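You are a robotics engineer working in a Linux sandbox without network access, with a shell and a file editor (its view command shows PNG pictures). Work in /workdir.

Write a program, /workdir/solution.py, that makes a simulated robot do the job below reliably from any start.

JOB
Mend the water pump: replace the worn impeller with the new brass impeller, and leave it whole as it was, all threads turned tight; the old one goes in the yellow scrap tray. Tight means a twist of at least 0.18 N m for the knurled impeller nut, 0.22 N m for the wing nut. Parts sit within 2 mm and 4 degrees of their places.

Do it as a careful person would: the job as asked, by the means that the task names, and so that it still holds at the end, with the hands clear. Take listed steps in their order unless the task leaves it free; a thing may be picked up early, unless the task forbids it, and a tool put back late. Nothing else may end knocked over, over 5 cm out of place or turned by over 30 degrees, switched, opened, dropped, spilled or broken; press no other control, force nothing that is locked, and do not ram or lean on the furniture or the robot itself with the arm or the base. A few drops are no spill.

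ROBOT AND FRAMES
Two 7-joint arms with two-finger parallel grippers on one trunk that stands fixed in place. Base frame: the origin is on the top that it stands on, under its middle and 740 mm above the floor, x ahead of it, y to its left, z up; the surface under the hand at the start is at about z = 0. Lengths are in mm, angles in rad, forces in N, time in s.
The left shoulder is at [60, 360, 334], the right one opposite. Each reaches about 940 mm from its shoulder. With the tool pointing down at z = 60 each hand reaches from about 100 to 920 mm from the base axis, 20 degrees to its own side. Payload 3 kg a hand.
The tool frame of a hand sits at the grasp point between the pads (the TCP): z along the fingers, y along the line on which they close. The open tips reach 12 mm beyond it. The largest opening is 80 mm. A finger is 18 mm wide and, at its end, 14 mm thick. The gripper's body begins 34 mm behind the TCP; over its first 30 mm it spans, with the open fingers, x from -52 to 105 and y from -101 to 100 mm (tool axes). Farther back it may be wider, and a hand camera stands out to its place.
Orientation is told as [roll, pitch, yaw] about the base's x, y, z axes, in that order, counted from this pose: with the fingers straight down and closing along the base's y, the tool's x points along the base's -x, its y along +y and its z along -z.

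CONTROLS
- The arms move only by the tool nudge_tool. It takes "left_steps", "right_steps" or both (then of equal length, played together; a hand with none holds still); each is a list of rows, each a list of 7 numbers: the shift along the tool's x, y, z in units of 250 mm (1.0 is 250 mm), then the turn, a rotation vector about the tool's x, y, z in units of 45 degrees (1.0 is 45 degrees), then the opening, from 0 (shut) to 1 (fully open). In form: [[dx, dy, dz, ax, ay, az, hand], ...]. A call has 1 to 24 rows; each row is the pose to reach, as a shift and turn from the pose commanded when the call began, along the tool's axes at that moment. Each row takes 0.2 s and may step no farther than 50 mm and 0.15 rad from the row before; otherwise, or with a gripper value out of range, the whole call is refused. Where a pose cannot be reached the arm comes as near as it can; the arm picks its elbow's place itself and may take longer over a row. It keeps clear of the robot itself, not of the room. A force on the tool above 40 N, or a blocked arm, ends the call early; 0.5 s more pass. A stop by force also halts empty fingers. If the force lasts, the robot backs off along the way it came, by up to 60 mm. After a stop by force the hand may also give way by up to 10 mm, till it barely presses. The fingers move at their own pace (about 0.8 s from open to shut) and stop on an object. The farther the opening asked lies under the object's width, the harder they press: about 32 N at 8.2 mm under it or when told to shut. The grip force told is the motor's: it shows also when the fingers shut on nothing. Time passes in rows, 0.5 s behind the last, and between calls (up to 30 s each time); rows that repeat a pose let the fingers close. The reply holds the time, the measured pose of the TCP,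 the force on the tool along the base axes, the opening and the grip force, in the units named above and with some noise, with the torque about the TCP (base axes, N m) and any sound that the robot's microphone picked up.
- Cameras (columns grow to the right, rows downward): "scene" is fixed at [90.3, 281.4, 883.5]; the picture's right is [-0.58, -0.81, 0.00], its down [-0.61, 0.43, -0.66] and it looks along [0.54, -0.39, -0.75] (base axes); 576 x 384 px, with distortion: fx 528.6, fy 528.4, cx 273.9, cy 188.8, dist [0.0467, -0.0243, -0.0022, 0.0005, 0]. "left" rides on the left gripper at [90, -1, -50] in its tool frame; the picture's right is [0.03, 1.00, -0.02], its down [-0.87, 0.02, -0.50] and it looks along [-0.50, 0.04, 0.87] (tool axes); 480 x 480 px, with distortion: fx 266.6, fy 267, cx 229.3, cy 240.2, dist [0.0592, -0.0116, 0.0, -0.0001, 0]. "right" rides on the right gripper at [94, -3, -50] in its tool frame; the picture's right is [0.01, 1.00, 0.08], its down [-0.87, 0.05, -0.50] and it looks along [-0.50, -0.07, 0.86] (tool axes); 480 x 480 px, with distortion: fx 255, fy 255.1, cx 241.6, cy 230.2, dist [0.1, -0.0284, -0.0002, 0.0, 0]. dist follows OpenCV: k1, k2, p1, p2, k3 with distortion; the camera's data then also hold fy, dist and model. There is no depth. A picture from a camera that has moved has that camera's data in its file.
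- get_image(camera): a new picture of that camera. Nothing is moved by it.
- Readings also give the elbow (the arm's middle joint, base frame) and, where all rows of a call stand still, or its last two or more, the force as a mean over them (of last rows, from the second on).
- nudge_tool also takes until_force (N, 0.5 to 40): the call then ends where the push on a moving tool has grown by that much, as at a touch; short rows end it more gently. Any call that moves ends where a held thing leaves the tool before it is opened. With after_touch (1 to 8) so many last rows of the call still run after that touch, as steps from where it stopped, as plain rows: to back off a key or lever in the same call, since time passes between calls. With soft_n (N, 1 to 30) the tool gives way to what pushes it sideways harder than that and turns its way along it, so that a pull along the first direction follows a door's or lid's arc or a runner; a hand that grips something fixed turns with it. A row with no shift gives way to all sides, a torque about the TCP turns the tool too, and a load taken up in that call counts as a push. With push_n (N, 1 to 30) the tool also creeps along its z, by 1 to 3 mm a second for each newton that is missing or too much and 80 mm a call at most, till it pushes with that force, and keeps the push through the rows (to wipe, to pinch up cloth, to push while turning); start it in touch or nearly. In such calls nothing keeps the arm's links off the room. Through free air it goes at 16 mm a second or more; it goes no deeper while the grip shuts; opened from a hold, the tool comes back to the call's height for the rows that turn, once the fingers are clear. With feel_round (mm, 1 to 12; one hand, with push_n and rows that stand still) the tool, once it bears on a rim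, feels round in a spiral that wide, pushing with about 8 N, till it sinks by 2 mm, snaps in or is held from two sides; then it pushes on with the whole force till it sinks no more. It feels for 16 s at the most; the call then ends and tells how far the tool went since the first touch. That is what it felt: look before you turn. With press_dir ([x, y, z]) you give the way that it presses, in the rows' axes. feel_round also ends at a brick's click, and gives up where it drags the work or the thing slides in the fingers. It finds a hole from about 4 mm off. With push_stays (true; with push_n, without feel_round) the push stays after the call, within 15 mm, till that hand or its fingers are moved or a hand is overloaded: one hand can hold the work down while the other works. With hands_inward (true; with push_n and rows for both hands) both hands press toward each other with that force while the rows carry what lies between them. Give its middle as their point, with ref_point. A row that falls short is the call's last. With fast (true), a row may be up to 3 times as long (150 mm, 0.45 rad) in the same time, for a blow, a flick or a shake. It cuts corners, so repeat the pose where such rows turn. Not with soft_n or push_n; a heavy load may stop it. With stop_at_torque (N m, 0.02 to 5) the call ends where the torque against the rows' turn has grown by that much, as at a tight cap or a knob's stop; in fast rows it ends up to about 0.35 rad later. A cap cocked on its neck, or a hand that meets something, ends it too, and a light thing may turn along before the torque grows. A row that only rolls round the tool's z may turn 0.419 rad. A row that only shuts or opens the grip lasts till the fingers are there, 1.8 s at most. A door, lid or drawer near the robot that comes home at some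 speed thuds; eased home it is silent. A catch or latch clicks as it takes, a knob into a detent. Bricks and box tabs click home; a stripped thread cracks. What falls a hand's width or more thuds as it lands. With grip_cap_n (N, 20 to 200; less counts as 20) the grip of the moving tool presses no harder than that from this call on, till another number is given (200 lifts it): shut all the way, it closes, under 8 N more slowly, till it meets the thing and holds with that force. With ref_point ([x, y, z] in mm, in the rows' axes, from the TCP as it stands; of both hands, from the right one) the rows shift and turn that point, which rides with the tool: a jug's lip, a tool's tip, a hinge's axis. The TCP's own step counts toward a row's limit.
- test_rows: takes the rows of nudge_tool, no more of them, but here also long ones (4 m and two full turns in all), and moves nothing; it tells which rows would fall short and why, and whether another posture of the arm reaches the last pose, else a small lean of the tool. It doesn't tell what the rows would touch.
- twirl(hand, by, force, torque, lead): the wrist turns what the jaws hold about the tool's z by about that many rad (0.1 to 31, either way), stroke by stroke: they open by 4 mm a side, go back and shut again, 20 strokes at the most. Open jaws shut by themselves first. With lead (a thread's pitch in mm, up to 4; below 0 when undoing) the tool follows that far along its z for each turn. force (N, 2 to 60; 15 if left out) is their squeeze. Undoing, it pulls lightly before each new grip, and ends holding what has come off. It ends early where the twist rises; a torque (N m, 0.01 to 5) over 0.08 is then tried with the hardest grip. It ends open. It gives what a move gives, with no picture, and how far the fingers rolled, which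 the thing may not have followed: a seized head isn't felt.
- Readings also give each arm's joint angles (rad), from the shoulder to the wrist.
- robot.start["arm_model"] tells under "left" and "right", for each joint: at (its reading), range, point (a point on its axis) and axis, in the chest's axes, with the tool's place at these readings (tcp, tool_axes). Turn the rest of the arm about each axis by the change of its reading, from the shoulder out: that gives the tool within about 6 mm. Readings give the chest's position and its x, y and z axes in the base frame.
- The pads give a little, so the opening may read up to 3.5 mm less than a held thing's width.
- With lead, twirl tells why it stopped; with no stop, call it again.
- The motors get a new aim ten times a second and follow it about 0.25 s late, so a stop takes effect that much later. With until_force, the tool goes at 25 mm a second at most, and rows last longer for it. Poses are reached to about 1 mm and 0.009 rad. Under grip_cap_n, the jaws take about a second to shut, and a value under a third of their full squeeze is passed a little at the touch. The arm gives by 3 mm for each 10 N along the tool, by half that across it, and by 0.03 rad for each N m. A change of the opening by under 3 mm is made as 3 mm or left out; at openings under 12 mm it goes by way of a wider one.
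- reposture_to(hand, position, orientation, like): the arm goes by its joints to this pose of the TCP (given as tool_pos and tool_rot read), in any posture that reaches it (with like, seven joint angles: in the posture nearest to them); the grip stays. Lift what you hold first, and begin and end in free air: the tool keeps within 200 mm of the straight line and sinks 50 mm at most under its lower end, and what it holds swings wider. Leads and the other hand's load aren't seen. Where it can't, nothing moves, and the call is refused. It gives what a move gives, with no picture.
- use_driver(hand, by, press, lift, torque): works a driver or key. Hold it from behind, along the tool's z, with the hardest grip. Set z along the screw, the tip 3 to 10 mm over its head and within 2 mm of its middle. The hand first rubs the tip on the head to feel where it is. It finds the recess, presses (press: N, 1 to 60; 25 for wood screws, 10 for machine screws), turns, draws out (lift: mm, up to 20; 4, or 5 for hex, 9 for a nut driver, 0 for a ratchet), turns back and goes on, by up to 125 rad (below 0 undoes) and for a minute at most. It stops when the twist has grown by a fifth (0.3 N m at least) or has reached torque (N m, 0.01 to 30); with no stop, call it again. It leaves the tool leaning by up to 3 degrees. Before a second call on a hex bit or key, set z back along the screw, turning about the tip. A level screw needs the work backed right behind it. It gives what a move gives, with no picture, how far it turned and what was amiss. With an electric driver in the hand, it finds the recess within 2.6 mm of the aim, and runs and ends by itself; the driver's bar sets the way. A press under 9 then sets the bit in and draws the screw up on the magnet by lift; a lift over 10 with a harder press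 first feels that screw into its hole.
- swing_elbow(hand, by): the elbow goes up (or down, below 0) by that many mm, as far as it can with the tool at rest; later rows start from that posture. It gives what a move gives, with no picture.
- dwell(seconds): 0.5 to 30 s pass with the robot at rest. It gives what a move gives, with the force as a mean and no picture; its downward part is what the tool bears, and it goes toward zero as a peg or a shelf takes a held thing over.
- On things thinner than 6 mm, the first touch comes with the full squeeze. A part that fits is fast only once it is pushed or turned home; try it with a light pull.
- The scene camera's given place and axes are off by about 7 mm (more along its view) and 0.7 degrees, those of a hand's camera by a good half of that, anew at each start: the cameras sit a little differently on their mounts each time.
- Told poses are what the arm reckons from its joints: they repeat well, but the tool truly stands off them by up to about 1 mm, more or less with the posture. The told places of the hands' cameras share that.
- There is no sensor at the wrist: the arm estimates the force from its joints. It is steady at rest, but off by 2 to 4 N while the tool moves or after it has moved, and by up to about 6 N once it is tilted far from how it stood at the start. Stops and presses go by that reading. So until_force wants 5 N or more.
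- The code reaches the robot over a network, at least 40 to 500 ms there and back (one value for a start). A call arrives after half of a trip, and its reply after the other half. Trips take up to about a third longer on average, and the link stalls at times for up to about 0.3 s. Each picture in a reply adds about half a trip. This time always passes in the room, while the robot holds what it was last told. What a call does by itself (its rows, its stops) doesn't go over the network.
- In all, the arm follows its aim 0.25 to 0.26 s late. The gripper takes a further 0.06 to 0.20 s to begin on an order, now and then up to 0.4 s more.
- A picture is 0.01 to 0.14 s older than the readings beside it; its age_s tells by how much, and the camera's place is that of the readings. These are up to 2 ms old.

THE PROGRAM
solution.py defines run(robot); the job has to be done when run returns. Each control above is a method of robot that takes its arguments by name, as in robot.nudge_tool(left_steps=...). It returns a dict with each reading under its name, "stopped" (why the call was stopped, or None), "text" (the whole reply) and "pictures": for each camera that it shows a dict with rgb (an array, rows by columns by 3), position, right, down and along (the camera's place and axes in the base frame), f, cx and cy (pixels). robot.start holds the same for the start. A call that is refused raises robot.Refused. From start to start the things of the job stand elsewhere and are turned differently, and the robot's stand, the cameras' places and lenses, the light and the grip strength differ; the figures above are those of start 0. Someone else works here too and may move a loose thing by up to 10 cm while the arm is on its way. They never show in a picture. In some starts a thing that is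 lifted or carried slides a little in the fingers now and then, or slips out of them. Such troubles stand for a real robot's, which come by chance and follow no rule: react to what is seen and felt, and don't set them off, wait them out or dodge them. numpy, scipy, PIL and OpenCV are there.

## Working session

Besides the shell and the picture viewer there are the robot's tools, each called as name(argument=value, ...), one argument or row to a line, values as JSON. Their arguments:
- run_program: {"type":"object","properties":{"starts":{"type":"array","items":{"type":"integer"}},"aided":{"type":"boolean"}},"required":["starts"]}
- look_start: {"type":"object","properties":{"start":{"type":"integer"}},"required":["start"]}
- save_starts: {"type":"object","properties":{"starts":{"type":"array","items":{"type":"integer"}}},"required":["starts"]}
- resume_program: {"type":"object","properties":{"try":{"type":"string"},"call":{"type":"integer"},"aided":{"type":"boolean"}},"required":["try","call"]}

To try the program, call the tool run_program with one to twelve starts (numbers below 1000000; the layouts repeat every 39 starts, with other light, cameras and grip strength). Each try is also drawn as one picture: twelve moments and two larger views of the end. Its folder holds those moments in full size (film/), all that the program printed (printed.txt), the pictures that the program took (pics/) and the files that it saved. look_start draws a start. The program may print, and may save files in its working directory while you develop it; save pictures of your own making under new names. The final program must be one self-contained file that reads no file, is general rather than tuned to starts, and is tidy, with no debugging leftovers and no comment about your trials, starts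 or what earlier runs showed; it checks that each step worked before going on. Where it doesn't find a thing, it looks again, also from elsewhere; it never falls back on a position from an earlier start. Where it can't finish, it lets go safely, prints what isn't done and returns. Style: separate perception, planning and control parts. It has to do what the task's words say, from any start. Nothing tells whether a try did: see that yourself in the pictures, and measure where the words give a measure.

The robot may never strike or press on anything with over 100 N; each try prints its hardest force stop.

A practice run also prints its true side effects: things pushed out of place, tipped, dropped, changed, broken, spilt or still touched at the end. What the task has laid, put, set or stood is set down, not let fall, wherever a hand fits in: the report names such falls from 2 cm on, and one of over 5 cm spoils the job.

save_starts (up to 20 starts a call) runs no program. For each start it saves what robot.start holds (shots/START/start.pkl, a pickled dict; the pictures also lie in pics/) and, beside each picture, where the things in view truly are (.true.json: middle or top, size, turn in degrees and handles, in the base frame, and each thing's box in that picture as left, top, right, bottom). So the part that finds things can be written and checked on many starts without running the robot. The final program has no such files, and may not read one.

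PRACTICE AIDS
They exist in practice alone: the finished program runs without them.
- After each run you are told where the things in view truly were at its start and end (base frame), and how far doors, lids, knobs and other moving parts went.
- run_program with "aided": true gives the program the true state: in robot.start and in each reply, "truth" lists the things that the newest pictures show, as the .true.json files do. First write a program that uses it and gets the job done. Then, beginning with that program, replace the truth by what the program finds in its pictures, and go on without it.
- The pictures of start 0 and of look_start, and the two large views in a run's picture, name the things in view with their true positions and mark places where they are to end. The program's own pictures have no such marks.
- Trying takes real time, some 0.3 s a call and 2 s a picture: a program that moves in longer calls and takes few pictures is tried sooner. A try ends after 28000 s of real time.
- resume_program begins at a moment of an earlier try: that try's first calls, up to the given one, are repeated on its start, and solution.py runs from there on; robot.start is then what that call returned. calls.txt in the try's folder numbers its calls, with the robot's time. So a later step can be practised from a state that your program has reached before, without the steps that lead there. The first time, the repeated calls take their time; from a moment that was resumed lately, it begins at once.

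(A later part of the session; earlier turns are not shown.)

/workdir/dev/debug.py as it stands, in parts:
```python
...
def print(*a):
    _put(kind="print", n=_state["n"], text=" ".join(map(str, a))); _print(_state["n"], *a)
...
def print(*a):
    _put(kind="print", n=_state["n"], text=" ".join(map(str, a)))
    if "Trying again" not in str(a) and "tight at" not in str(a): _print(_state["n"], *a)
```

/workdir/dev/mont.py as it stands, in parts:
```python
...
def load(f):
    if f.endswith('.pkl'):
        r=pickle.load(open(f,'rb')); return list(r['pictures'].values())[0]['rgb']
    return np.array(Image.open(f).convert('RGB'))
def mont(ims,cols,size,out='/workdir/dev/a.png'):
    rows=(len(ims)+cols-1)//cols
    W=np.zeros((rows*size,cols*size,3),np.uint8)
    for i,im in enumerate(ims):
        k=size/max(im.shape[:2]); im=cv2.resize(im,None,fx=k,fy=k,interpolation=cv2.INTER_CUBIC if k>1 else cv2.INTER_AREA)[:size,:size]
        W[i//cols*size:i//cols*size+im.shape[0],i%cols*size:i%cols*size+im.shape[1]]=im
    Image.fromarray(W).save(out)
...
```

```bash
cd /workdir; cat dev/debug.py; cat dev/ed.py dev/lg.py dev/mont.py
```

```text
# ---- development harness ----
import pickle as _pk, sys as _sys, time as _time, traceback as _tb
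_log = open("log.pkl", "wb")
_state = {"n": 0, "job": None}
def _put(**k):
    _pk.dump(k, _log); _log.flush()
def _stack():
    f = _sys._getframe(2); out = []
    while f:
        if f.f_globals is globals() and not f.f_code.co_name.startswith(("<", "_")): out.append(f.f_code.co_name)
        f = f.f_back
    return [n for n in out[::-1] if n not in ("run", "play", "go", "insist", "transfer", "command")]
class _Proxy:
    def __init__(s, r): s._r = r; s.start = r.start; s.Refused = r.Refused
    def __getattr__(s, name):
        def _call(**kw):
            rep = getattr(s._r, name)(**kw); _state["n"] += 1; j = _state["job"]
            slim = {k: v for k, v in rep.items() if k != "pictures"}
            pics = {c: {k: v for k, v in p.items() if k != "rgb"} for c, p in (rep.get("pictures") or {}).items()}
            for c, p in (rep.get("pictures") or {}).items(): pics[c]["png"] = cv2.imencode(".png", np.asarray(p["rgb"], np.uint8))[1]
            arm = _state["survey"].arm
            _put(kind="call", n=_state["n"], name=name, kw=kw, rep=slim, pics=pics, stack=_stack(), cpu=_time.process_time(),
                 side=arm and arm.side, pose=arm and arm.pose, width=arm and arm.width, mount=arm and arm.mount,
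                 held=j and j.held and j.held.name, hold=j and j.hold and (j.hold.position.copy(), j.hold.axes.copy()))
            return rep
        return _call
def _wrap(name):
    f = globals()[name]
    def _g(*a, **k):
        r = f(*a, **k)
        def flat(x):
            if isinstance(x, Part): return dict(name=x.name, position=x.position, axes=x.axes, seat=x.seat, scale=x.scale)
            if isinstance(x, (Pump, Tray, Hold)): return dict(vars(x))
            if isinstance(x, (tuple, list)): return [flat(y) for y in x]
            return x if isinstance(x, (float, int, np.ndarray, np.floating, str, type(None))) else None
        _put(kind="see", n=_state["n"], name=name, result=flat(r), args=flat(a), stack=_stack())
        return r
    globals()[name] = _g
for _n in ("sight_pump", "measure_pump", "find_tray", "locate_on_seat", "locate_in_hand", "locate_standing", "locate_lying"):
    if _n in globals(): _wrap(_n)
def _spy(cls, key):
    init = cls.__init__
    def _init2(s, *a): init(s, *a); _state[key] = s
    cls.__init__ = _init2
_spy(Hand, "job"); _spy(Survey, "survey")
_print = print
def print(*a):
    _put(kind="print", n=_state["n"], text=" ".join(map(str, a))); _print(_state["n"], *a)
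_run = run
def run(robot):
    _put(kind="start", rep={k: v for k, v in robot.start.items() if k != "pictures"})
    try: _run(_Proxy(robot))
    except Exception as e: print("CRASH", repr(e)[:200], [f"{f.name}:{f.lineno}" for f in _tb.extract_tb(e.__traceback__)[-4:]])
    j = _state["job"]
    if j and j.plan: _put(kind="bench", top=np.packbits(j.plan.bench.top), shape=j.plan.bench.top.shape, wood=j.plan.bench.wood, standing=j.plan.bench.leaflet)
def print(*a):
    _put(kind="print", n=_state["n"], text=" ".join(map(str, a)))
    if "Trying again" not in str(a) and "tight at" not in str(a): _print(_state["n"], *a)
def sub(f,a,b,c=1):
    f='/workdir/src/'+f+'.py'; s=open(f).read(); assert a in s,(f,a); open(f,'w').write(s.replace(a,b,c))
def between(f,a,b,new):
    f='/workdir/src/'+f+'.py'; s=open(f).read(); i=s.index(a); j=s.index(b,i+1) if b else len(s); open(f,'w').write(s[:i]+new+s[j:])
"""python3 dev/lg.py RUNDIR [from to] : compact call log"""
import sys,pickle,glob,numpy as np
from scipy.spatial.transform import Rotation
np.set_printoptions(suppress=True,precision=1,linewidth=250)
def records(d):
    if not d.startswith('/'): d=glob.glob('/workdir/runs/'+d)[0]
    out=[]
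    with open(d+'/log.pkl','rb') as f:
        while 1:
            try: out.append(pickle.load(f))
            except Exception: return out
NAMES={'first wing nut':'wing nut','second wing nut':'wing nut','cover':'pump inlet cover','knurled nut':'knurled impeller nut','worn impeller':'worn impeller','brass impeller':'new brass impeller'}
def tr(truth,name,p):
    ts=[t for t in truth or [] if t['name']==NAMES.get(name,name)]
    return min(ts,key=lambda t:np.linalg.norm(np.array(t['centre'])-p)) if ts else None
def foot(t): return np.r_[t['centre'][:2],t['foot_top_z'][0]]
def extra(rep): return [x[:150] for x in rep.get('text','').split('\n') if x and not x.startswith(('left_','right_','chest','time_s','stops so far')) and 'joints allow' not in x]
def lines(R):
    truth=None
    for r in R:
        if r['kind']=='call':
            rep=r['rep']; truth=rep.get('truth',truth); s=r['side']
            if r['name']=='get_image': yield r['n'],'pic',f"{r['n']} PIC {'/'.join(r['stack'])}"; continue
            if s is None: continue
            p=np.array(rep[s+'_tool_pos']); h=''
            if r['held']:
                t=tr(truth,r['held'],p)
                if t: h=f"HELD {(t['centre']-p)@Rotation.from_euler('xyz',rep[s+'_tool_rot']).as_matrix()@np.diag([-1,1,-1.])} tilt {t['tilt']}"
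            elif 'spin' in r['stack'] or 'screw_tight' in r['stack']:
                ts=[t for t in truth or [] if 'nut' in t['name']]
                if ts: t=min(ts,key=lambda t:np.linalg.norm(np.array(t['centre'])-p)); h=f"nut {t['centre']} y{t['yaw']} t{t['tilt']}"
            yield r['n'],('stop' if extra(rep) else 'call'),f"{r['n']} t{rep['time_s']:.0f} {'/'.join(r['stack'][-3:])} {p} {' '.join('%.3f'%a for a in rep[s+'_tool_rot'])} F{np.array(rep[s+'_force']).round()} Mz{rep[s+'_moment'][2]} w{rep[s+'_width']} g{rep[s+'_finger_force']:.0f} {h} {' | '.join(x.replace('the force on the tool changed by as much as was asked','TOUCH').split('; the commanded')[0] for x in extra(rep))}"
        elif r['kind']=='print': yield r['n'],'print',f"{r['n']} PRINT {r['text']}"
        elif r['kind']=='see':
            res=r['result']
            if r['name'].startswith('locate') and res and res[1]:
                sc,p=res; t=tr(truth,p['name'],p['position']); per=60 if 'impeller' in p['name'] else 180
                h={'cover':46.2,'worn impeller':26.1,'brass impeller':26.1}.get(p['name'],20)*p['scale']/2
                e=f"err {p['position']+p['axes'][:,2]*h-t['centre']} dyaw {(np.degrees(np.arctan2(p['axes'][1,0],p['axes'][0,0]))-t['yaw']+per/2)%per-per/2:.1f} tilt {np.degrees(np.arccos(min(1,p['axes'][2,2]))):.0f}/{t['tilt']}" if t else ''
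                yield r['n'],'see',f"{r['n']} SEE {r['stack'][-1]} {r['name'][7:]} {p['name']} {sc:.2f} {p['position']} rise {(p['position']-p['seat'])[2]:.1f} {e}"
            else: yield r['n'],'see',f"{r['n']} SEE {r['name']} {res}"
if __name__=='__main__':
    a=sys.argv; R=records(a[1])
    if len(a)>3:
        for n,k,l in lines(R):
            if int(a[2])<=n<=int(a[3]): print(l)
    else:
        for n,k,l in lines(R):
            if k in (a[2].split(',') if len(a)>2 else ('see','print','stop')): print(l)
import sys,pickle,numpy as np,cv2
from PIL import Image
def load(f):
    if f.endswith('.pkl'):
        r=pickle.load(open(f,'rb')); return list(r['pictures'].values())[0]['rgb']
    return np.array(Image.open(f).convert('RGB'))
def mont(ims,cols,size,out='/workdir/dev/a.png'):
    rows=(len(ims)+cols-1)//cols
    W=np.zeros((rows*size,cols*size,3),np.uint8)
    for i,im in enumerate(ims):
        k=size/max(im.shape[:2]); im=cv2.resize(im,None,fx=k,fy=k,interpolation=cv2.INTER_CUBIC if k>1 else cv2.INTER_AREA)[:size,:size]
        W[i//cols*size:i//cols*size+im.shape[0],i%cols*size:i%cols*size+im.shape[1]]=im
    Image.fromarray(W).save(out)
if __name__=='__main__':
    mont([load(f) for f in sys.argv[3:]],int(sys.argv[1]),int(sys.argv[2]))
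```

```bash
cd /workdir; cat src/b_shapes.py; sed -n 1,157p src/c_vision.py
```

```text
# --------------------------------------------------------------------------------------
# Shapes of the parts, at unit scale, with the origin in the middle of the foot
#
# An outline is an array of edge points, each with its place, its tangent and the normals
# of two faces. The edge shows where just one of these faces looks at the camera. A short
# tangent marks an edge of which only the direction is known, not the exact place.
# --------------------------------------------------------------------------------------

PUMP_TOP = 181.9
STUD_OFFSET = 67.0
STUD_TOP = 163.7
SHAFT_TOP = 161.0
TRAY_RIM = 29.0
TRAY_FLOOR = 4.0

TOP, WALL, BOTTOM, NO_FACE = (0, 1), (1, 0), (0, -1), (0, 0)


def ring(radius, z, angles, faces=(TOP, NO_FACE), x=0.0):
    """Level circle; its faces are given as (outward, upward) normals."""
    if np.isscalar(angles):
        angles = np.arange(angles) * 2 * PI / angles
    out = np.c_[np.cos(angles), np.sin(angles), 0 * angles]
    normals = [out * outward + UP * upward for outward, upward in faces]
    return np.stack([out * radius + [x, 0, z], np.cross(UP, out), *normals], 1)


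def line(start, end, count, face=UP, other=(0, 0, 0)):
    span = np.subtract(end, start)
    share = (np.arange(count)[:, None] + 0.5) / count
    rest = [0 * share + vector for vector in (span / np.linalg.norm(span), face, other)]
    return np.stack([start + share * span, *rest], 1)


def placed(outline, position, axes, scale=1.0):
    outline = outline @ axes.T
    outline[:, 0] = outline[:, 0] * scale + position
    return outline


def repeated(count, *outlines):
    outline = np.concatenate(outlines)
    return np.concatenate([placed(outline, 0, yawed(2 * PI * k / count)) for k in range(count)])


def barrel(radius, low, high, count):
    """The two side lines of a cylinder, wherever it is seen from."""
    half = PI / 16
    side = line((radius, 0, low), (radius, 0, high), count, heading(half), heading(-half))
    return repeated(16, side)


def knurls(radius, low, high):
    stripes = repeated(12, line((radius, 0, low), (radius, 0, high), 2, heading(0)))
    stripes[:, 1] *= 0.02
    return stripes


def lathed(profile, count):
    """The rings of a convex turned body, from its (radius, z) profile going up."""
    normals = np.diff(profile, axis=0)[:, ::-1] * [1, -1]
    rings = zip(profile[1:], normals, normals[1:])
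    return np.concatenate([ring(*corner, count, faces) for corner, *faces in rings])


def wing_outline():
    corners = np.array([(5.6, 0, 10.2), (10.6, 0, 19.1), (16.1, 0, 19.9), (18.7, 0, 16.7),
                        (17.6, 0, 11.0), (8.2, 0, 1.8)])
    across = np.array([0, 1.8, 0])
    edges = [line(corner - across, corner + across, 1) for corner in corners[1:3]]
    for k, (start, end, count) in enumerate(zip(corners, corners[1:], (4, 3, 2, 2, 4))):
        rim = np.cross(end - start, across)
        for side in (across, -across):
            edges.append(line(start + side, end + side, count, rim, side * (k > 2)))
    between_wings = np.linspace(0.45, PI - 0.45, 13)
    edges += [ring(8.08, 10.2, between_wings[::2]), ring(8.08, 10.2, between_wings[1::2], (TOP, WALL))]
    return np.concatenate([repeated(2, *edges), ring(4.6, 10.2, 12),
                           ring(8.08, 0, 18, (BOTTOM, WALL)), ring(4.6, 0, 12, (BOTTOM, NO_FACE))])


def vane_outline():
    """The two top edges of each of the six spiral vanes, sampled in turn."""
    tops = [radius * heading(0.0353 * (radius - 40.6)) + 10.5 * UP for radius in np.linspace(14, 38, 11)]
    edges = np.concatenate([line(start, end, 1) for start, end in zip(tops, tops[1:])])
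    edges[:, 0] += np.resize([1.1, -1.1], (len(edges), 1)) * np.cross(UP, edges[:, 1])
    return repeated(6, edges)


COVER_RINGS = np.concatenate([
    repeated(2, ring(56.5, 9.3, np.linspace(0.26, PI - 0.26, 32), (TOP, WALL))),
    ring(23.05, 46.2, 24), ring(16.8, 46.2, 32)])
COVER_EARS = repeated(
    2, ring(11.0, 9.4, np.linspace(-1.7, 1.7, 12), (TOP, WALL), STUD_OFFSET),
    line((57, 10, 9.4), (63, 10, 9.4), 3, UP, (0, 1, 0)),
    line((57, -10, 9.4), (63, -10, 9.4), 3, UP, (0, -1, 0)),
    ring(4.6, 9.4, 10, x=STUD_OFFSET))
WING_HUB = ring(8.08, 10.2, 20)
IMPELLER_RINGS = np.concatenate([
    lathed([(0, 0), (40.1, 0), (40.1, 3.0), (0, 3.0)], 40),
    ring(11.45, 25.9, 20), ring(5.5, 25.9, 14)])


@dataclass(frozen=True, eq=False)
class Kind:
    """What is known of a kind of part."""
    outline: np.ndarray
    period: float       # it looks the same after this turn; 0 if it is round
    discs: tuple        # (x, radius, height) of upright cylinders that contain it
    width: float        # between the pads
    tips: float         # height of the finger tips that hold it
    seat: float         # height of its foot over the bench in the whole pump
    entry: float        # height at which its foot meets the stud or shaft
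    lying: tuple        # (tilt, turn about its own axis) of the ways that it lies when fallen over
    rings: object = None    # the round edges of a large part
    thread: float = 0   # length of thread that it is screwed down by
    pitch: float = 0

    @property
    def height(self):
        return max(height for _, _, height in self.discs)

    @property
    def radius(self):
        return max(abs(x) + radius for x, radius, _ in self.discs)

    @property
    def search_step(self):
        return min(max(self.radius / 10, 2), 4)


COVER = Kind(
    outline=np.concatenate([COVER_RINGS, COVER_EARS]), rings=COVER_RINGS,
    period=PI, lying=((0.22, 0), (0.22, PI / 2), (0.4, 0)),
    discs=((0, 57, 10), (0, 42, 16), (0, 24, 46.2), (67, 11, 10), (-67, 11, 10)),
    width=46.0, tips=28.0, seat=135.7, entry=STUD_TOP - 3)
WING_NUT = Kind(
    outline=wing_outline(),
    period=PI, lying=((1.0, 1.25), (1.0, -1.25), (PI / 2, 0.31), (PI / 2, -0.31), (2.15, 0), (PI, 0)),
    discs=((0, 19, 19.9),),
    width=15.5, tips=2.5, seat=145.2, entry=STUD_TOP, thread=8.5, pitch=1.17)
KNURLED_NUT = Kind(
    outline=np.concatenate([
        ring(11.6, 1.2, 24, (BOTTOM, WALL)), barrel(11.6, 1.2, 13.2, 3), knurls(11.6, 2, 12),
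        ring(11.6, 13.2, 24),
        lathed([(11.0, 13.2), (10.2, 15.5), (8.2, 17.8), (4.8, 19.5), (0, 20.2)], 24),
        ring(11.0, 0, 12, (BOTTOM, NO_FACE)), ring(4.6, 0, 14, (BOTTOM, NO_FACE))]),
    period=0.0, lying=((PI / 4, 0), (PI / 2, 0), (3 * PI / 4, 0), (PI, 0)),
    discs=((0, 12, 20.2),),
    width=22.3, tips=3.5, seat=149.3, entry=SHAFT_TOP, thread=8.3, pitch=1.0)
IMPELLER = Kind(
    outline=np.concatenate([IMPELLER_RINGS, vane_outline()]), rings=IMPELLER_RINGS,
    period=PI / 3, lying=((0.3, 0), (0.3, 0.35), (0.3, 0.7)),
    discs=((0, 41, 12), (0, 12, 26.1)),
    width=23.0, tips=14.5, seat=122.4, entry=SHAFT_TOP)


# --------------------------------------------------------------------------------------
# Perception: pictures and edges
# --------------------------------------------------------------------------------------

def blurred(image, sigma):
    return cv2.GaussianBlur(np.asarray(image, np.float32), (0, 0), sigma)


def nearest(image, pixels):
    rows = np.clip(pixels[..., 1] + 0.5, 0, image.shape[0] - 1).astype(int)
    columns = np.clip(pixels[..., 0] + 0.5, 0, image.shape[1] - 1).astype(int)
    return image[rows, columns]


def sampled(image, pixels):
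    return cv2.remap(image, pixels.astype(np.float32), None, cv2.INTER_LINEAR)


class View:
    """A picture freed of lens distortion, with the camera that took it.

    Its tone is the logarithm of the colours. Its grain is the direction of the edges, as a
    vector at twice the angle that is nearly 1 long where the edge is clear.
    """

    def __init__(self, picture):
        rgb = np.asarray(picture["rgb"], np.uint8)
        fx, fy, cx, cy = picture["f"], picture.get("fy", picture["f"]), picture["cx"], picture["cy"]
        self.focal, self.middle = np.array([fx, fy]), np.array([cx, cy])
        self.told_position = np.array(picture["position"], float)
        self.told_axes = np.array([picture[name] for name in ("right", "down", "along")])
        self.position, self.axes = self.told_position, self.told_axes
        lens = np.array([[fx, 0, cx], [0, fy, cy], [0, 0, 1]])
        bend = np.array(picture.get("dist", np.zeros(5)), float)
        maps = cv2.initUndistortRectifyMap(lens, bend, None, lens, rgb.shape[1::-1], cv2.CV_32FC1)
        rgb = cv2.remap(rgb, *maps, cv2.INTER_CUBIC, borderMode=cv2.BORDER_REPLICATE)
        inside = cv2.remap(np.ones(rgb.shape[:2], np.uint8), *maps, cv2.INTER_NEAREST)
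        self.valid = cv2.erode(inside, np.ones((5, 5)), borderValue=0)
        self.tone = np.log(rgb.astype(np.float32) + 25)
        smooth = blurred(self.tone, 0.8)
        gx, gy = (cv2.Sobel(smooth, cv2.CV_32F, k, 1 - k, scale=0.125) for k in (1, 0))
        xx, yy, xy = (gx * gx).sum(2), (gy * gy).sum(2), (gx * gy).sum(2)
        self.grain = np.dstack([xx - yy, 2 * xy]) / (xx + yy + 0.06 ** 2)[..., None]

    def correct(self, mount):
        """Apply the camera's mounting error: a shift and a turn in its own axes."""
        self.position = self.told_position + mount[:3] @ self.told_axes
        self.axes = turn(mount[3:]) @ self.told_axes

    def project(self, points):
        local = (points - self.position) @ self.axes.T
        return local[..., :2] / np.maximum(local[..., 2:], 1) * self.focal + self.middle

    def shows(self, points):
        return nearest(self.valid, self.project(points)) > 0

    def covered_by(self, corners):
        """Mask of the pixels that a convex body takes up."""
        hull = cv2.convexHull(np.clip(self.project(corners), -1e4, 1e4).round().astype(np.int32))
        return cv2.fillConvexPoly(np.zeros_like(self.valid), hull, 1) > 0

    def hide(self, corners):
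        self.valid[self.covered_by(corners)] = 0

    def hide_fingers(self, pose, width):
        for side in (-1, 1):
            corners = [(x, side * (width / 2 + y), z) for x in (-11, 11)
                       for y, z in ((-1, 13), (17, 13), (-1, -25), (34, -25))]
            self.hide(pose[:3] + corners @ hand_axes(pose).T)

    def clutter(self, points):
        """How thickly edges of all directions lie round the points."""
        edges = blurred(np.linalg.norm(self.grain, axis=2), 7)
        parallel = np.linalg.norm(blurred(self.grain, 7), axis=2)
        return nearest(edges - parallel, self.project(points))

    def edges_of(self, outline, shifts=0.0):
        """Pixels, picture normals and visibility of an outline's points."""
        points = outline[:, 0] + shifts
        pixels = self.project(points)
        along = self.project(points + 0.1 * outline[:, 1]) - pixels
        along /= np.hypot(along[..., :1], along[..., 1:]) + 1e-9
        first, second = (np.einsum("...k,...k", self.position - points, outline[:, k]) > 0
                         for k in (2, 3))
        visible = (first != second) & (nearest(self.valid, pixels) > 0)
        return pixels, along[..., ::-1] * [-1, 1], visible


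def edge_scores(views, outlines, positions, slack=0.0):
    """How well the pictures' edges run along each outline at each position, from -1 to 1."""
    total, count = np.zeros((2, len(outlines), len(positions)))
    for view in views:
        distance = np.linalg.norm(positions.mean(0) - view.position)
        grain = blurred(view.grain, 0.5 + 0.4 * slack * view.focal[0] / distance)
        for k, outline in enumerate(outlines):
            for first in range(0, len(positions), 500):
                batch = slice(first, first + 500)
                pixels, normals, visible = view.edges_of(outline, positions[batch, None])
                seen, nx, ny = nearest(grain, pixels), normals[..., 0], normals[..., 1]
                agreement = seen[..., 0] * (nx * nx - ny * ny) + seen[..., 1] * 2 * nx * ny
                total[k, batch] += (agreement * visible).sum(1)
                count[k, batch] += visible.sum(1)
    return total / np.maximum(count, np.maximum(0.6 * count.max(1, keepdims=True), 15))


def nearby_edges(view, outline, reach):
    """For each outline point the best edge within reach pixels: place, normal and weight."""
    pixels, normals, visible = view.edges_of(outline)
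    steps = np.arange(-reach - 1.5, reach + 1.6, 0.5)
    path = pixels[:, None] + steps[None, :, None] * normals[:, None]
    aside = (normals[:, ::-1] * [1, -1])[:, None]
    tone = sum(sampled(view.tone, path + k * aside) for k in (-1, 0, 1)) / 3
    slope = np.linalg.norm(tone[:, 4:] + tone[:, 3:-1] - tone[:, 1:-3] - tone[:, :-4], axis=2) / 3
    before, peak, after, steps = slope[:, :-2], slope[:, 1:-1], slope[:, 2:], steps[3:-3]
    merit = (peak >= before) * (peak > after) * peak * np.exp(-1.4 * (steps / reach) ** 2)
    best = np.arange(len(merit)), merit.argmax(1)
    before, peak, after = before[best], peak[best], after[best]
    between = 0.25 * (before - after) / np.minimum(before - 2 * peak + after, -1e-6)
    offset = steps[best[1]] + np.clip(between, -0.25, 0.25)
    weight = visible * (merit[best] > 0) * peak ** 2 / (peak ** 2 + 0.04 ** 2)
    return pixels + offset[:, None] * normals, normals, weight * np.linalg.norm(outline[:, 1], axis=1)


def fit_edges(views, build, guess, spread, reaches):
    """Adjust the parameters of build(parameters) until its outline lies on the edges."""
    guess, spread = np.array(guess, float), np.array(spread, float)
    values = guess.copy()

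    def misses(parameters, edges):
        points = build(parameters)[:, 0]
        return np.concatenate([((view.project(points) - pixels) * normals).sum(1)
                               for view, (pixels, normals, _) in zip(views, edges)])

    for reach in reaches:
        outline = build(values)
        edges = [nearby_edges(view, outline, reach) for view in views]
        strength = np.concatenate([weight for _, _, weight in edges])
        miss = misses(values, edges)
        slopes = np.array([misses(values + d, edges) - miss for d in np.diag(spread / 1e3)]).T * 1e3
        step = np.zeros(len(values))
        for _ in range(4):
            weighted = slopes.T * strength / (1 + (4 * (miss + slopes @ step) / reach) ** 2)
            step = -np.linalg.solve(weighted @ slopes + np.eye(len(values)),
                                    weighted @ miss + (values - guess) / spread)
        values = values + step * spread
    return values


def peaks(scores, positions, spacing, count):
    """Indices of the best scores whose positions keep a distance from each other."""
    scores, chosen = scores.copy(), []
    while len(chosen) < count and np.isfinite(scores.max()):
        chosen.append(int(scores.argmax()))
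        scores[np.linalg.norm(positions - positions[chosen[-1]], axis=1) < spacing] = -np.inf
    return chosen
```

```bash
cd /workdir; cmp solution.py dev/final_054.py && echo same; ls runs/055_start240/pics | grep png | awk -F_ '$1>430 && $1<560' | tr '\n' ' '; P=runs/055_start240/pics; python dev/mont.py 4 360 $(ls $P/*.png | awk -F/ '{split($NF,a,"_"); if (a[1]+0>=452 && a[1]+0<=544) print}' | head -12)
```

```text
same
456_right.png 459_right.png 475_right.png 485_right.png 488_right.png 491_right.png 504_right.png 507_right.png 517_right.png 522_right.png 537_right.png 542_right.png 546_right.png 
```

```bash
cd /workdir; cat src/d_scene.py
```

```text
# --------------------------------------------------------------------------------------
# Perception: the pump, the bench and the loose things
# --------------------------------------------------------------------------------------

# Scores of an outline's fit: worth a closer look, enough where a part is expected, enough anywhere.
GLIMPSED, SEEN, FOUND = 0.25, 0.29, 0.4


@dataclass
class Pump:
    """The pump's foot on the bench. Its studs lie along its x, its outlet toward its -y."""
    position: np.ndarray
    yaw: float
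    scale: float

    def at(self, x, y, z):
        return self.position + yawed(self.yaw) @ (x, y, z) * self.scale

    def part(self, name, kind, x=0.0):
        seat = self.at(x, 0, kind.seat)
        return Part(name, kind, self.scale, seat, seat, yawed(self.yaw))

    def parts(self):
        """Its parts on their seats, in the order in which they come off."""
        return [self.part("first wing nut", WING_NUT, -STUD_OFFSET),
                self.part("second wing nut", WING_NUT, STUD_OFFSET),
                self.part("cover", COVER),
                self.part("knurled nut", KNURLED_NUT),
                self.part("worn impeller", IMPELLER)]

    def cover_outline(self, outline):
        return placed(outline, self.at(0, 0, COVER.seat), yawed(self.yaw), self.scale)

    def body(self):
        return np.array([self.at(*(radius * heading(k * PI / 6) + z * UP)) for k in range(12)
                         for radius, z in ((48, 10), (60, 112), (60, 148), (24, PUMP_TOP))])

    def bears(self, part):
        """Whether a part sits on its seat or, if it is a nut, on its thread."""
        square = part.kind.thread > 0 or abs(wrap(part.yaw - self.yaw, part.kind.period)) < 0.055
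        return square and part.on_pump and part.rise < (part.kind.thread + 2) * part.scale


@dataclass(eq=False)
class Part:
    """A part, with the place of its foot in the whole pump and its pose as last known."""
    name: str
    kind: Kind
    scale: float
    seat: np.ndarray
    position: np.ndarray
    axes: np.ndarray
    twist: float = 0.0
    lost: bool = False      # it may lie anywhere and in any way
    fallen: bool = False    # it was not set down where it lies

    @property
    def height(self):
        return self.kind.height * self.scale

    @property
    def width(self):
        return self.kind.width * self.scale

    @property
    def yaw(self):
        return yaw_of(self.axes[:, 0])

    @property
    def tilt(self):
        return math.acos(np.clip(self.axes[2, 2], -1, 1))

    @property
    def toppled(self):
        return self.tilt * self.kind.radius > 4

    @property
    def middle(self):
        return self.position + self.axes[:, 2] * self.height / 2

    def posed(self, middle, axes):
        return replace(self, position=middle - axes[:, 2] * self.height / 2, axes=axes)

    @property
    def rise(self):
        return self.position[2] - self.seat[2]

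    @property
    def on_pump(self):
        return apart(self.position, self.seat) < 4 and self.rise > -4 and not self.toppled

    def outline(self):
        return placed(self.kind.outline, self.position, self.axes, self.scale)


@dataclass
class Tray:
    position: np.ndarray
    yaw: float
    side: float

    def holds(self, points):
        local = (points - self.position) @ yawed(self.yaw)
        return np.abs(local[..., :2]).max(-1) < self.side / 2


def tealness(view, points):
    tone = nearest(blurred(view.tone, 1.2), view.project(points))
    return tone[..., 1] - tone[..., 0]


def pump_candidates(views, count):
    """Places where the pictures show an upright teal body of the pump's size, best first."""
    places = grid((300, 0, 0), 750, 10)
    feet = places.reshape(-1, 3)
    body = [45 * heading(k * PI / 6) + z * UP for k in range(12) for z in (125, 150)]
    body += [(-35, y, z) for y in (-30, 0, 30) for z in (50, 90)]
    beside = [(0, y, z) for y in (-85, 85) for z in (50, 100, 150)]
    beside += [r * heading(a) + z * UP for a in (-1, -0.35, 0.35, 1) for r, z in ((90, 160), (-90, 20))]
    votes = np.zeros(len(feet))
    for view in views:
        away = (feet - view.position) * [1, 1, 0] / (apart(feet, view.position)[:, None] + 1e-6)
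        frames = np.stack([away, np.cross(UP, away), 0 * away + UP], 1)
        levels = []
        for pattern, rank in ((body, 6), (beside, 8)):
            points = feet[:, None] + np.array(pattern) @ frames
            shown = view.shows(points)
            level = np.sort(np.where(shown, tealness(view, points), np.inf), 1)[:, rank]
            levels.append(np.where(shown.mean(1) > 0.7, level, np.nan))
        votes += np.clip(np.nan_to_num(levels[0] - levels[1]), -0.05, 0.35)
    votes = blurred(votes.reshape(places.shape[:2]), 1).ravel()
    return feet[peaks(votes, feet, 120, count)]


def stud_outline(rises=(0.5, 0.5)):
    """Wing nut hubs and stud ends, in the cover's frame."""
    end = ring(2.85, STUD_TOP - COVER.seat, 10, (TOP, WALL))
    return np.concatenate([
        placed(outline, (x, 0, z), np.eye(3)) for x, rise in zip((-STUD_OFFSET, STUD_OFFSET), rises)
        for outline, z in ((end, 0), (WING_HUB, WING_NUT.seat - COVER.seat + rise))])


def stud_yaw(views, pump):
    outline = np.concatenate([stud_outline(), COVER_EARS])
    yaws = np.arange(0, PI, 0.02)
    outlines = [placed(outline, 0, yawed(yaw), pump.scale) for yaw in yaws]
    return yaws[edge_scores(views, outlines, pump.at(0, 0, COVER.seat)[None], 2).argmax()]


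def sight_pump(view, spot):
    """The pump near a spot, roughly, from one picture; None if it is not there."""
    best = (-1, None)
    for scale in np.arange(0.92, 1.22, 0.04):
        feet = grid(spot + COVER.seat * scale * UP, 75, 3).reshape(-1, 3)
        scores = edge_scores([view], [placed(COVER_RINGS, 0, np.eye(3), scale)], feet, 4)
        best = max(best, (scores.max(), (*feet[scores.argmax(), :2], 0, scale)))
    *position, scale = fit_edges([view], lambda v: Pump(v[:3], 0, v[3]).cover_outline(COVER_RINGS),
                                 best[1], (5, 5, 6, 0.05), (6, 5, 4, 3, 2))
    pump = Pump(np.array(position), 0, scale)
    pump.yaw = stud_yaw([view], pump)
    return pump if match([view], pump.cover_outline(COVER_RINGS)) > 0.2 else None


def measure_pump(views, pump, mount):
    """Fit the pump and the camera's mounting error to pictures from all round it.

    The values fitted are the mount (6), the pump's place (3), yaw and scale, and the wing nuts' rises.
    """
    def build(values):
        for view in views:
            view.correct(values[:6])
        studs = [stud_outline(values[11:])] if len(values) > 11 else []
        return Pump(values[6:9], *values[9:11]).cover_outline(np.concatenate([COVER_RINGS, *studs]))

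    def misses(values):
        middle = build(values)[:, 0].mean(0)
        pixels = np.ravel([view.project(middle) for view in views])
        return np.r_[pixels - sightings, (values - guess) / spread]

    guess = np.array([*mount, *pump.position, pump.yaw, pump.scale])
    spread = [5, 5, 9, 0.01, 0.01, 0.01, 12, 12, 12, 0.03, 0.05]
    rings = build(guess)
    places = grid(rings[:, 0].mean(0), 33, 1.5).reshape(-1, 3)
    rings[:, 0] -= places.mean(0)
    sightings = np.ravel([view.project(places[edge_scores([view], [rings], places, 3).argmax()])
                          for view in views])
    values = least_squares(misses, guess, x_scale=spread, loss="cauchy", f_scale=3).x
    values = fit_edges(views, build, values, spread, (6, 5, 4, 3, 2))
    values[9] = stud_yaw(views, Pump(values[6:9], *values[9:11]))
    values = fit_edges(views, build, [*values, 0.5, 0.5], spread + [2, 2], (4, 3, 3, 2, 2, 1.5, 1.5))
    if match(views, build(values)) < 0.45:
        raise Setback("the pictures of the pump do not agree")
    either_way = [Pump(values[6:9], values[9] + half, values[10]) for half in (0, PI)]
    return max(either_way, key=lambda way: outlet_shown(views, way)), values[:6]


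def outlet_shown(views, pump):
    """How teal the pictures are where the outlet pipe should be."""
    pipe = np.array([pump.at(-18, -y, 128) for y in range(70, 110, 5)])
    return np.median(np.concatenate([tealness(view, pipe)[view.shows(pipe)] for view in views]))


def morphed(mask, operation, cells):
    disc = cv2.getStructuringElement(cv2.MORPH_ELLIPSE, (int(cells) | 1,) * 2)
    return cv2.morphologyEx(mask.astype(np.uint8), operation, disc)


class Bench:
    """Map of the bench: bare wood is where its grain agrees between the pictures."""
    CELL = 2.5

    def __init__(self, views, pump):
        self.z = pump.position[2]
        self.places = grid(pump.position, 600, self.CELL)
        body = [pump.at(*(80 * heading(k * PI / 6) + z * UP)) for k in range(12) for z in (0, 165)]
        tones, shown = [], []
        for view in views:
            pixels = view.project(self.places)
            tones.append(sampled(blurred(view.tone, 0.7), pixels))
            shown.append(nearest((view.valid > 0) & ~view.covered_by(np.array(body)), pixels))
        tones, shown = np.array(tones), np.array(shown)
        self.wood = self.commonest(tones[shown & (apart(self.places, pump.position) < 190)])
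        shade = (tones - self.wood).mean(-1)
        tint = np.linalg.norm(tones - self.wood - shade[..., None], axis=-1)
        wooden = shown & (np.abs(shade) < 0.4) & (tint < 0.14)
        self.top = (self.agreement(shade, wooden) > 0.45) & wooden.any(0)
        pale = (shown & (tones[..., 2] > self.wood[2] + 0.3)).sum(0) > 0.5 * shown.sum(0)
        self.leaflet = self.leaflet_discs(pale, pump)
        self.add_top(apart(self.places, pump.position) < 115 * pump.scale)

    @staticmethod
    def commonest(tones):
        tones = tones[::len(tones) // 600 + 1]
        alike = np.linalg.norm(tones[:, None] - tones, axis=2) < 0.2
        return tones[alike[alike.sum(1).argmax()]].mean(0)

    @staticmethod
    def agreement(shades, masks):
        """Correlation of the wood's grain between the pictures, cell by cell."""
        grains = []
        masks = [morphed(mask, cv2.MORPH_ERODE, 3) for mask in masks]
        for shade, mask in zip(shades, masks):
            grain = (shade - blurred(shade * mask, 3) / (blurred(mask, 3) + 1e-3)) * mask
            grains.append(grain / np.sqrt(blurred(grain ** 2, 4) / (blurred(mask, 4) + 1e-3) + 1e-5))
        power = sum(grain ** 2 for grain in grains)
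        others = np.maximum(np.sum(masks, 0, dtype=int) - 1, 0)
        return blurred(sum(grains) ** 2 - power, 5) / (blurred(power * others, 5) + 0.5)

    def add_top(self, cells):
        """Count the cells under a known thing as part of the top."""
        top = morphed(self.top | cells, cv2.MORPH_CLOSE, 25 / self.CELL)
        labels = cv2.connectedComponents(morphed(top, cv2.MORPH_OPEN, 30 / self.CELL))[1]
        self.top = labels == labels[len(labels) // 2, len(labels) // 2]

    def under(self, point):
        return np.array([*point[:2], self.z])

    def read(self, cells, points):
        return nearest(cells, (points - self.places[0, 0])[..., :2] / self.CELL)

    def room(self, points):
        """Distance from the points to where the known top ends."""
        depths = cv2.distanceTransform(self.top.astype(np.uint8), cv2.DIST_L2, 5)
        return self.read(depths, points) * self.CELL

    def round_about(self, centre, reach):
        """Places near a centre that are on the known top or may belong to it."""
        places = grid(self.under(centre), reach, 4).reshape(-1, 3)
        return places[(self.read(blurred(self.top, 20), places) > 0.15) | (apart(places, centre) < 80)]

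    def leaflet_discs(self, pale, pump):
        """Upright cylinders (x, y, radius, top) for the pale sheet that leans behind the outlet."""
        points = pump.position + grid((0, -450, 0), 380, 10)[::-1] @ yawed(pump.yaw).T
        sheet = morphed(self.read(morphed(pale, cv2.MORPH_OPEN, 3), points), cv2.MORPH_DILATE, 3)
        _, labels, sizes, _ = cv2.connectedComponentsWithStats(morphed(sheet, cv2.MORPH_CLOSE, 15))
        sheet = (labels > 0) & (sizes[labels, cv2.CC_STAT_AREA] > 200)
        heights = np.minimum(30 * np.cumsum(sheet, 0), 300)
        near = sheet & (apart(points, pump.position) < 450)
        return np.c_[points[near][:, :2], np.zeros(near.sum()), self.z + heights[near]]


def find_tray(views, bench):
    """The yellow square on the bench, or None."""
    floor = bench.places[::2, ::2] + 10 * UP
    total, count = np.zeros((2, *floor.shape[:2]))
    for view in views:
        tone, shown = sampled(view.tone, view.project(floor)) - bench.wood, view.shows(floor)
        total += np.clip(tone[..., :2].min(2) - tone[..., 2], 0, 0.6) * shown
        count += shown
    yellow = (blurred(total, 7) / (blurred(count, 7) + 0.15 * len(views))).ravel()
    rims = floor.reshape(-1, 3) + (TRAY_RIM - 10) * UP
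    found = [(*fit_tray(views, rims[k]), yellow[k]) for k in peaks(yellow, rims, 150, 2)]
    score, tray, _ = max(found, key=lambda entry: entry[0] * entry[2])
    return tray if score > 0.55 else None


def fit_tray(views, centre):
    square = repeated(4, line((0.5, -0.38, 0), (0.5, 0.38, 0), 8))

    def build(values):
        return placed(square, (*values[:2], centre[2]), yawed(values[2]), values[3])

    places = grid(centre, 24, 4).reshape(-1, 3)
    shapes = [(yaw, side) for yaw in np.arange(0, PI / 2, 0.08) for side in range(135, 170, 8)]
    scores = edge_scores(views, [placed(square, 0, yawed(yaw), side) for yaw, side in shapes], places, 4)
    shape, place = np.unravel_index(scores.argmax(), scores.shape)
    x, y, yaw, side = values = fit_edges(views, build, [*places[place, :2], *shapes[shape]],
                                         (4, 4, 0.1, 8), (5, 3, 2))
    return match(views, build(values)), Tray(np.array([x, y, centre[2] - TRAY_RIM]), yaw, side)


def match(views, outline):
    """How well a placed outline lies on the pictures' edges."""
    centre = outline[:, 0].mean(0)
    return edge_scores(views, [placed(outline, -centre, np.eye(3))], centre[None])[0, 0]


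def spun(axes, period, radius, step):
    """The axes turned about the upright through a period, in steps that move a rim by step."""
    count = max(1, round(period * radius / (1.2 * step)))
    return [yawed(period * (k - count // 2) / count) @ axes for k in range(count)]


def all_stances(part, step):
    kind, stances = part.kind, []
    for tilt, spin in ((0, 0), *kind.lying):
        axes = yawed(part.yaw) @ turn([tilt, 0, 0]) @ yawed(spin)
        stances += spun(axes, 2 * PI if tilt % PI else kind.period, kind.radius, step)
    return stances


def search_part(views, part, stances, grounds, step, count):
    """The likeliest poses of a part among the given axes and the places that it may rest on."""
    middles = grounds + UP * part.height / 2
    scores = edge_scores(views, [part.posed(0, axes).outline() for axes in stances], middles, step)
    return [part.posed(middles[k], stances[scores[:, k].argmax()])
            for k in peaks(scores.max(0), middles, 1.2 * step, count)]


def refine_part(views, part, spread):
    """Score and pose of a part, fitted within the spread of its x, y, z, tilt and spin."""
    def moved(values):
        return part.posed(values[:3], part.axes @ turn(values[3:]))

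    *shift, tilt, spin = spread
    spread = np.array([*shift, tilt, tilt, spin * bool(part.kind.period)]) + 1e-5
    fitted = moved(fit_edges(views, lambda values: moved(values).outline(), [*part.middle, 0, 0, 0],
                             spread, (4, 3, 2, 2, 1.5)))
    return match(views, fitted.outline()), fitted


def best_first(sightings):
    return sorted(sightings, key=lambda sighting: -sighting[0])


def locate_part(views, part, stances, grounds, step, spread, count):
    guesses = search_part(views, part, stances, grounds, step, count)
    return best_first(refine_part(views, guess, spread) for guess in guesses)[0]


def locate_on_seat(views, part):
    """A part that sits on its studs or shaft, at any height."""
    kind = part.kind
    feet = part.seat + np.arange(-1, (kind.entry - kind.seat) * part.scale, 1.0)[:, None] * UP
    stances = spun(yawed(part.yaw), kind.period, kind.radius, 1.0)
    return locate_part(views, part, stances, feet, 1.0, (0.5, 0.5, 2, 0, 0.1), 2)


def locate_standing(views, part, centre, tray):
    """A part that stands on the bench or in the tray, near a place on the bench."""
    kind = part.kind
    feet = grid(centre, 14, kind.search_step).reshape(-1, 3)
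    feet[tray.holds(feet), 2] += TRAY_FLOOR
    stances = spun(yawed(part.yaw), kind.period, kind.radius, kind.search_step)
    return locate_part(views, part, stances, feet, kind.search_step, (3, 3, 0.3, 0, 0.1), 5)


def locate_lying(views, part, centre, heights):
    """A part that lies in any way near a place, at about one of the heights over it."""
    step = max(3, part.kind.search_step)
    grounds = np.concatenate([grid(centre + z * UP, 12, step).reshape(-1, 3) for z in heights])
    stances = all_stances(part, step)
    score, seen = locate_part(views, part, stances, grounds, step, (3, 3, 3, 0.2, 0.1), 3 * len(heights))
    times_shown = sum(view.shows(seen.outline()[:, 0]).mean() for view in views)
    return score * min(1, times_shown / 1.6), seen


def locate_in_hand(view, part):
    """A held part, which may have slid down between the pads."""
    feet = part.position - np.arange(-3, 14, 0.6)[:, None] * UP
    stances = spun(part.axes, 1.1 if part.kind is WING_NUT else 0, part.kind.radius, 0.6)
    spin = 0 if part.kind is IMPELLER else 0.1
    return locate_part([view], part, stances, feet, 0.6, (1, 0.5, 2, 0, spin), 3)


def likely_places(views, part, places, count):
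    """Those of the places where the pictures show a large part's rings or a small part's clutter."""
    middles = places + UP * part.height / 2
    shown = np.array([view.shows(middles) for view in views])
    if part.kind.rings is None:
        scores = np.where(shown, [view.clutter(middles) for view in views], np.inf).min(0)
    else:
        scores = edge_scores(views, [placed(part.kind.rings, 0, np.eye(3), part.scale)], places, 5)[0]
    return places[peaks(np.where(shown.sum(0) > 1, scores, -np.inf), places, 20, count)]


def guess_lying(views, part, places, heights):
    """Scores and poses of a part at the likeliest of the places."""
    count = 10 if part.kind.thread else 3
    return [locate_lying(views, part, place, heights) for place in likely_places(views, part, places, count)]


def find_spare(views, pump, bench, tray):
    """The new impeller on the bench, or None."""
    spare = pump.part("brass impeller", IMPELLER)
    places = likely_places(views, spare, bench.round_about(pump.position, 500), 6)
    score, spare = best_first(locate_standing(views, spare, place, tray) for place in places)[0]
    return spare if score >= FOUND else None
```

```bash
cd /workdir; python - <<'E'
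import glob,re,sys
sys.path.insert(0,'dev')
from mont import *
calls=[l.split() for l in open('runs/055_start240/calls.txt') if 'get_image' in l]
pics=sorted([p for p in glob.glob('runs/055_start240/pics/*.png') if not p.split('/')[-1].startswith('000')],key=lambda p:int(p.split('/')[-1].split('_')[0]))
print(len(calls),len(pics))
ims=[]
for c,p in zip(calls,pics):
    if 450<=int(c[0])<=545:
        im=load(p).copy(); cv2.putText(im,f"{c[0]} t{c[1]}",(5,25),0,0.8,(255,255,255),2); ims.append(im); print(c[0],p)
mont(ims[:12],4,380)
E
```

```text
144 144
452 runs/055_start240/pics/504_right.png
455 runs/055_start240/pics/507_right.png
464 runs/055_start240/pics/517_right.png
468 runs/055_start240/pics/522_right.png
482 runs/055_start240/pics/537_right.png
487 runs/055_start240/pics/542_right.png
491 runs/055_start240/pics/546_right.png
527 runs/055_start240/pics/583_right.png
531 runs/055_start240/pics/588_right.png
535 runs/055_start240/pics/592_right.png
539 runs/055_start240/pics/596_right.png
543 runs/055_start240/pics/600_right.png
```

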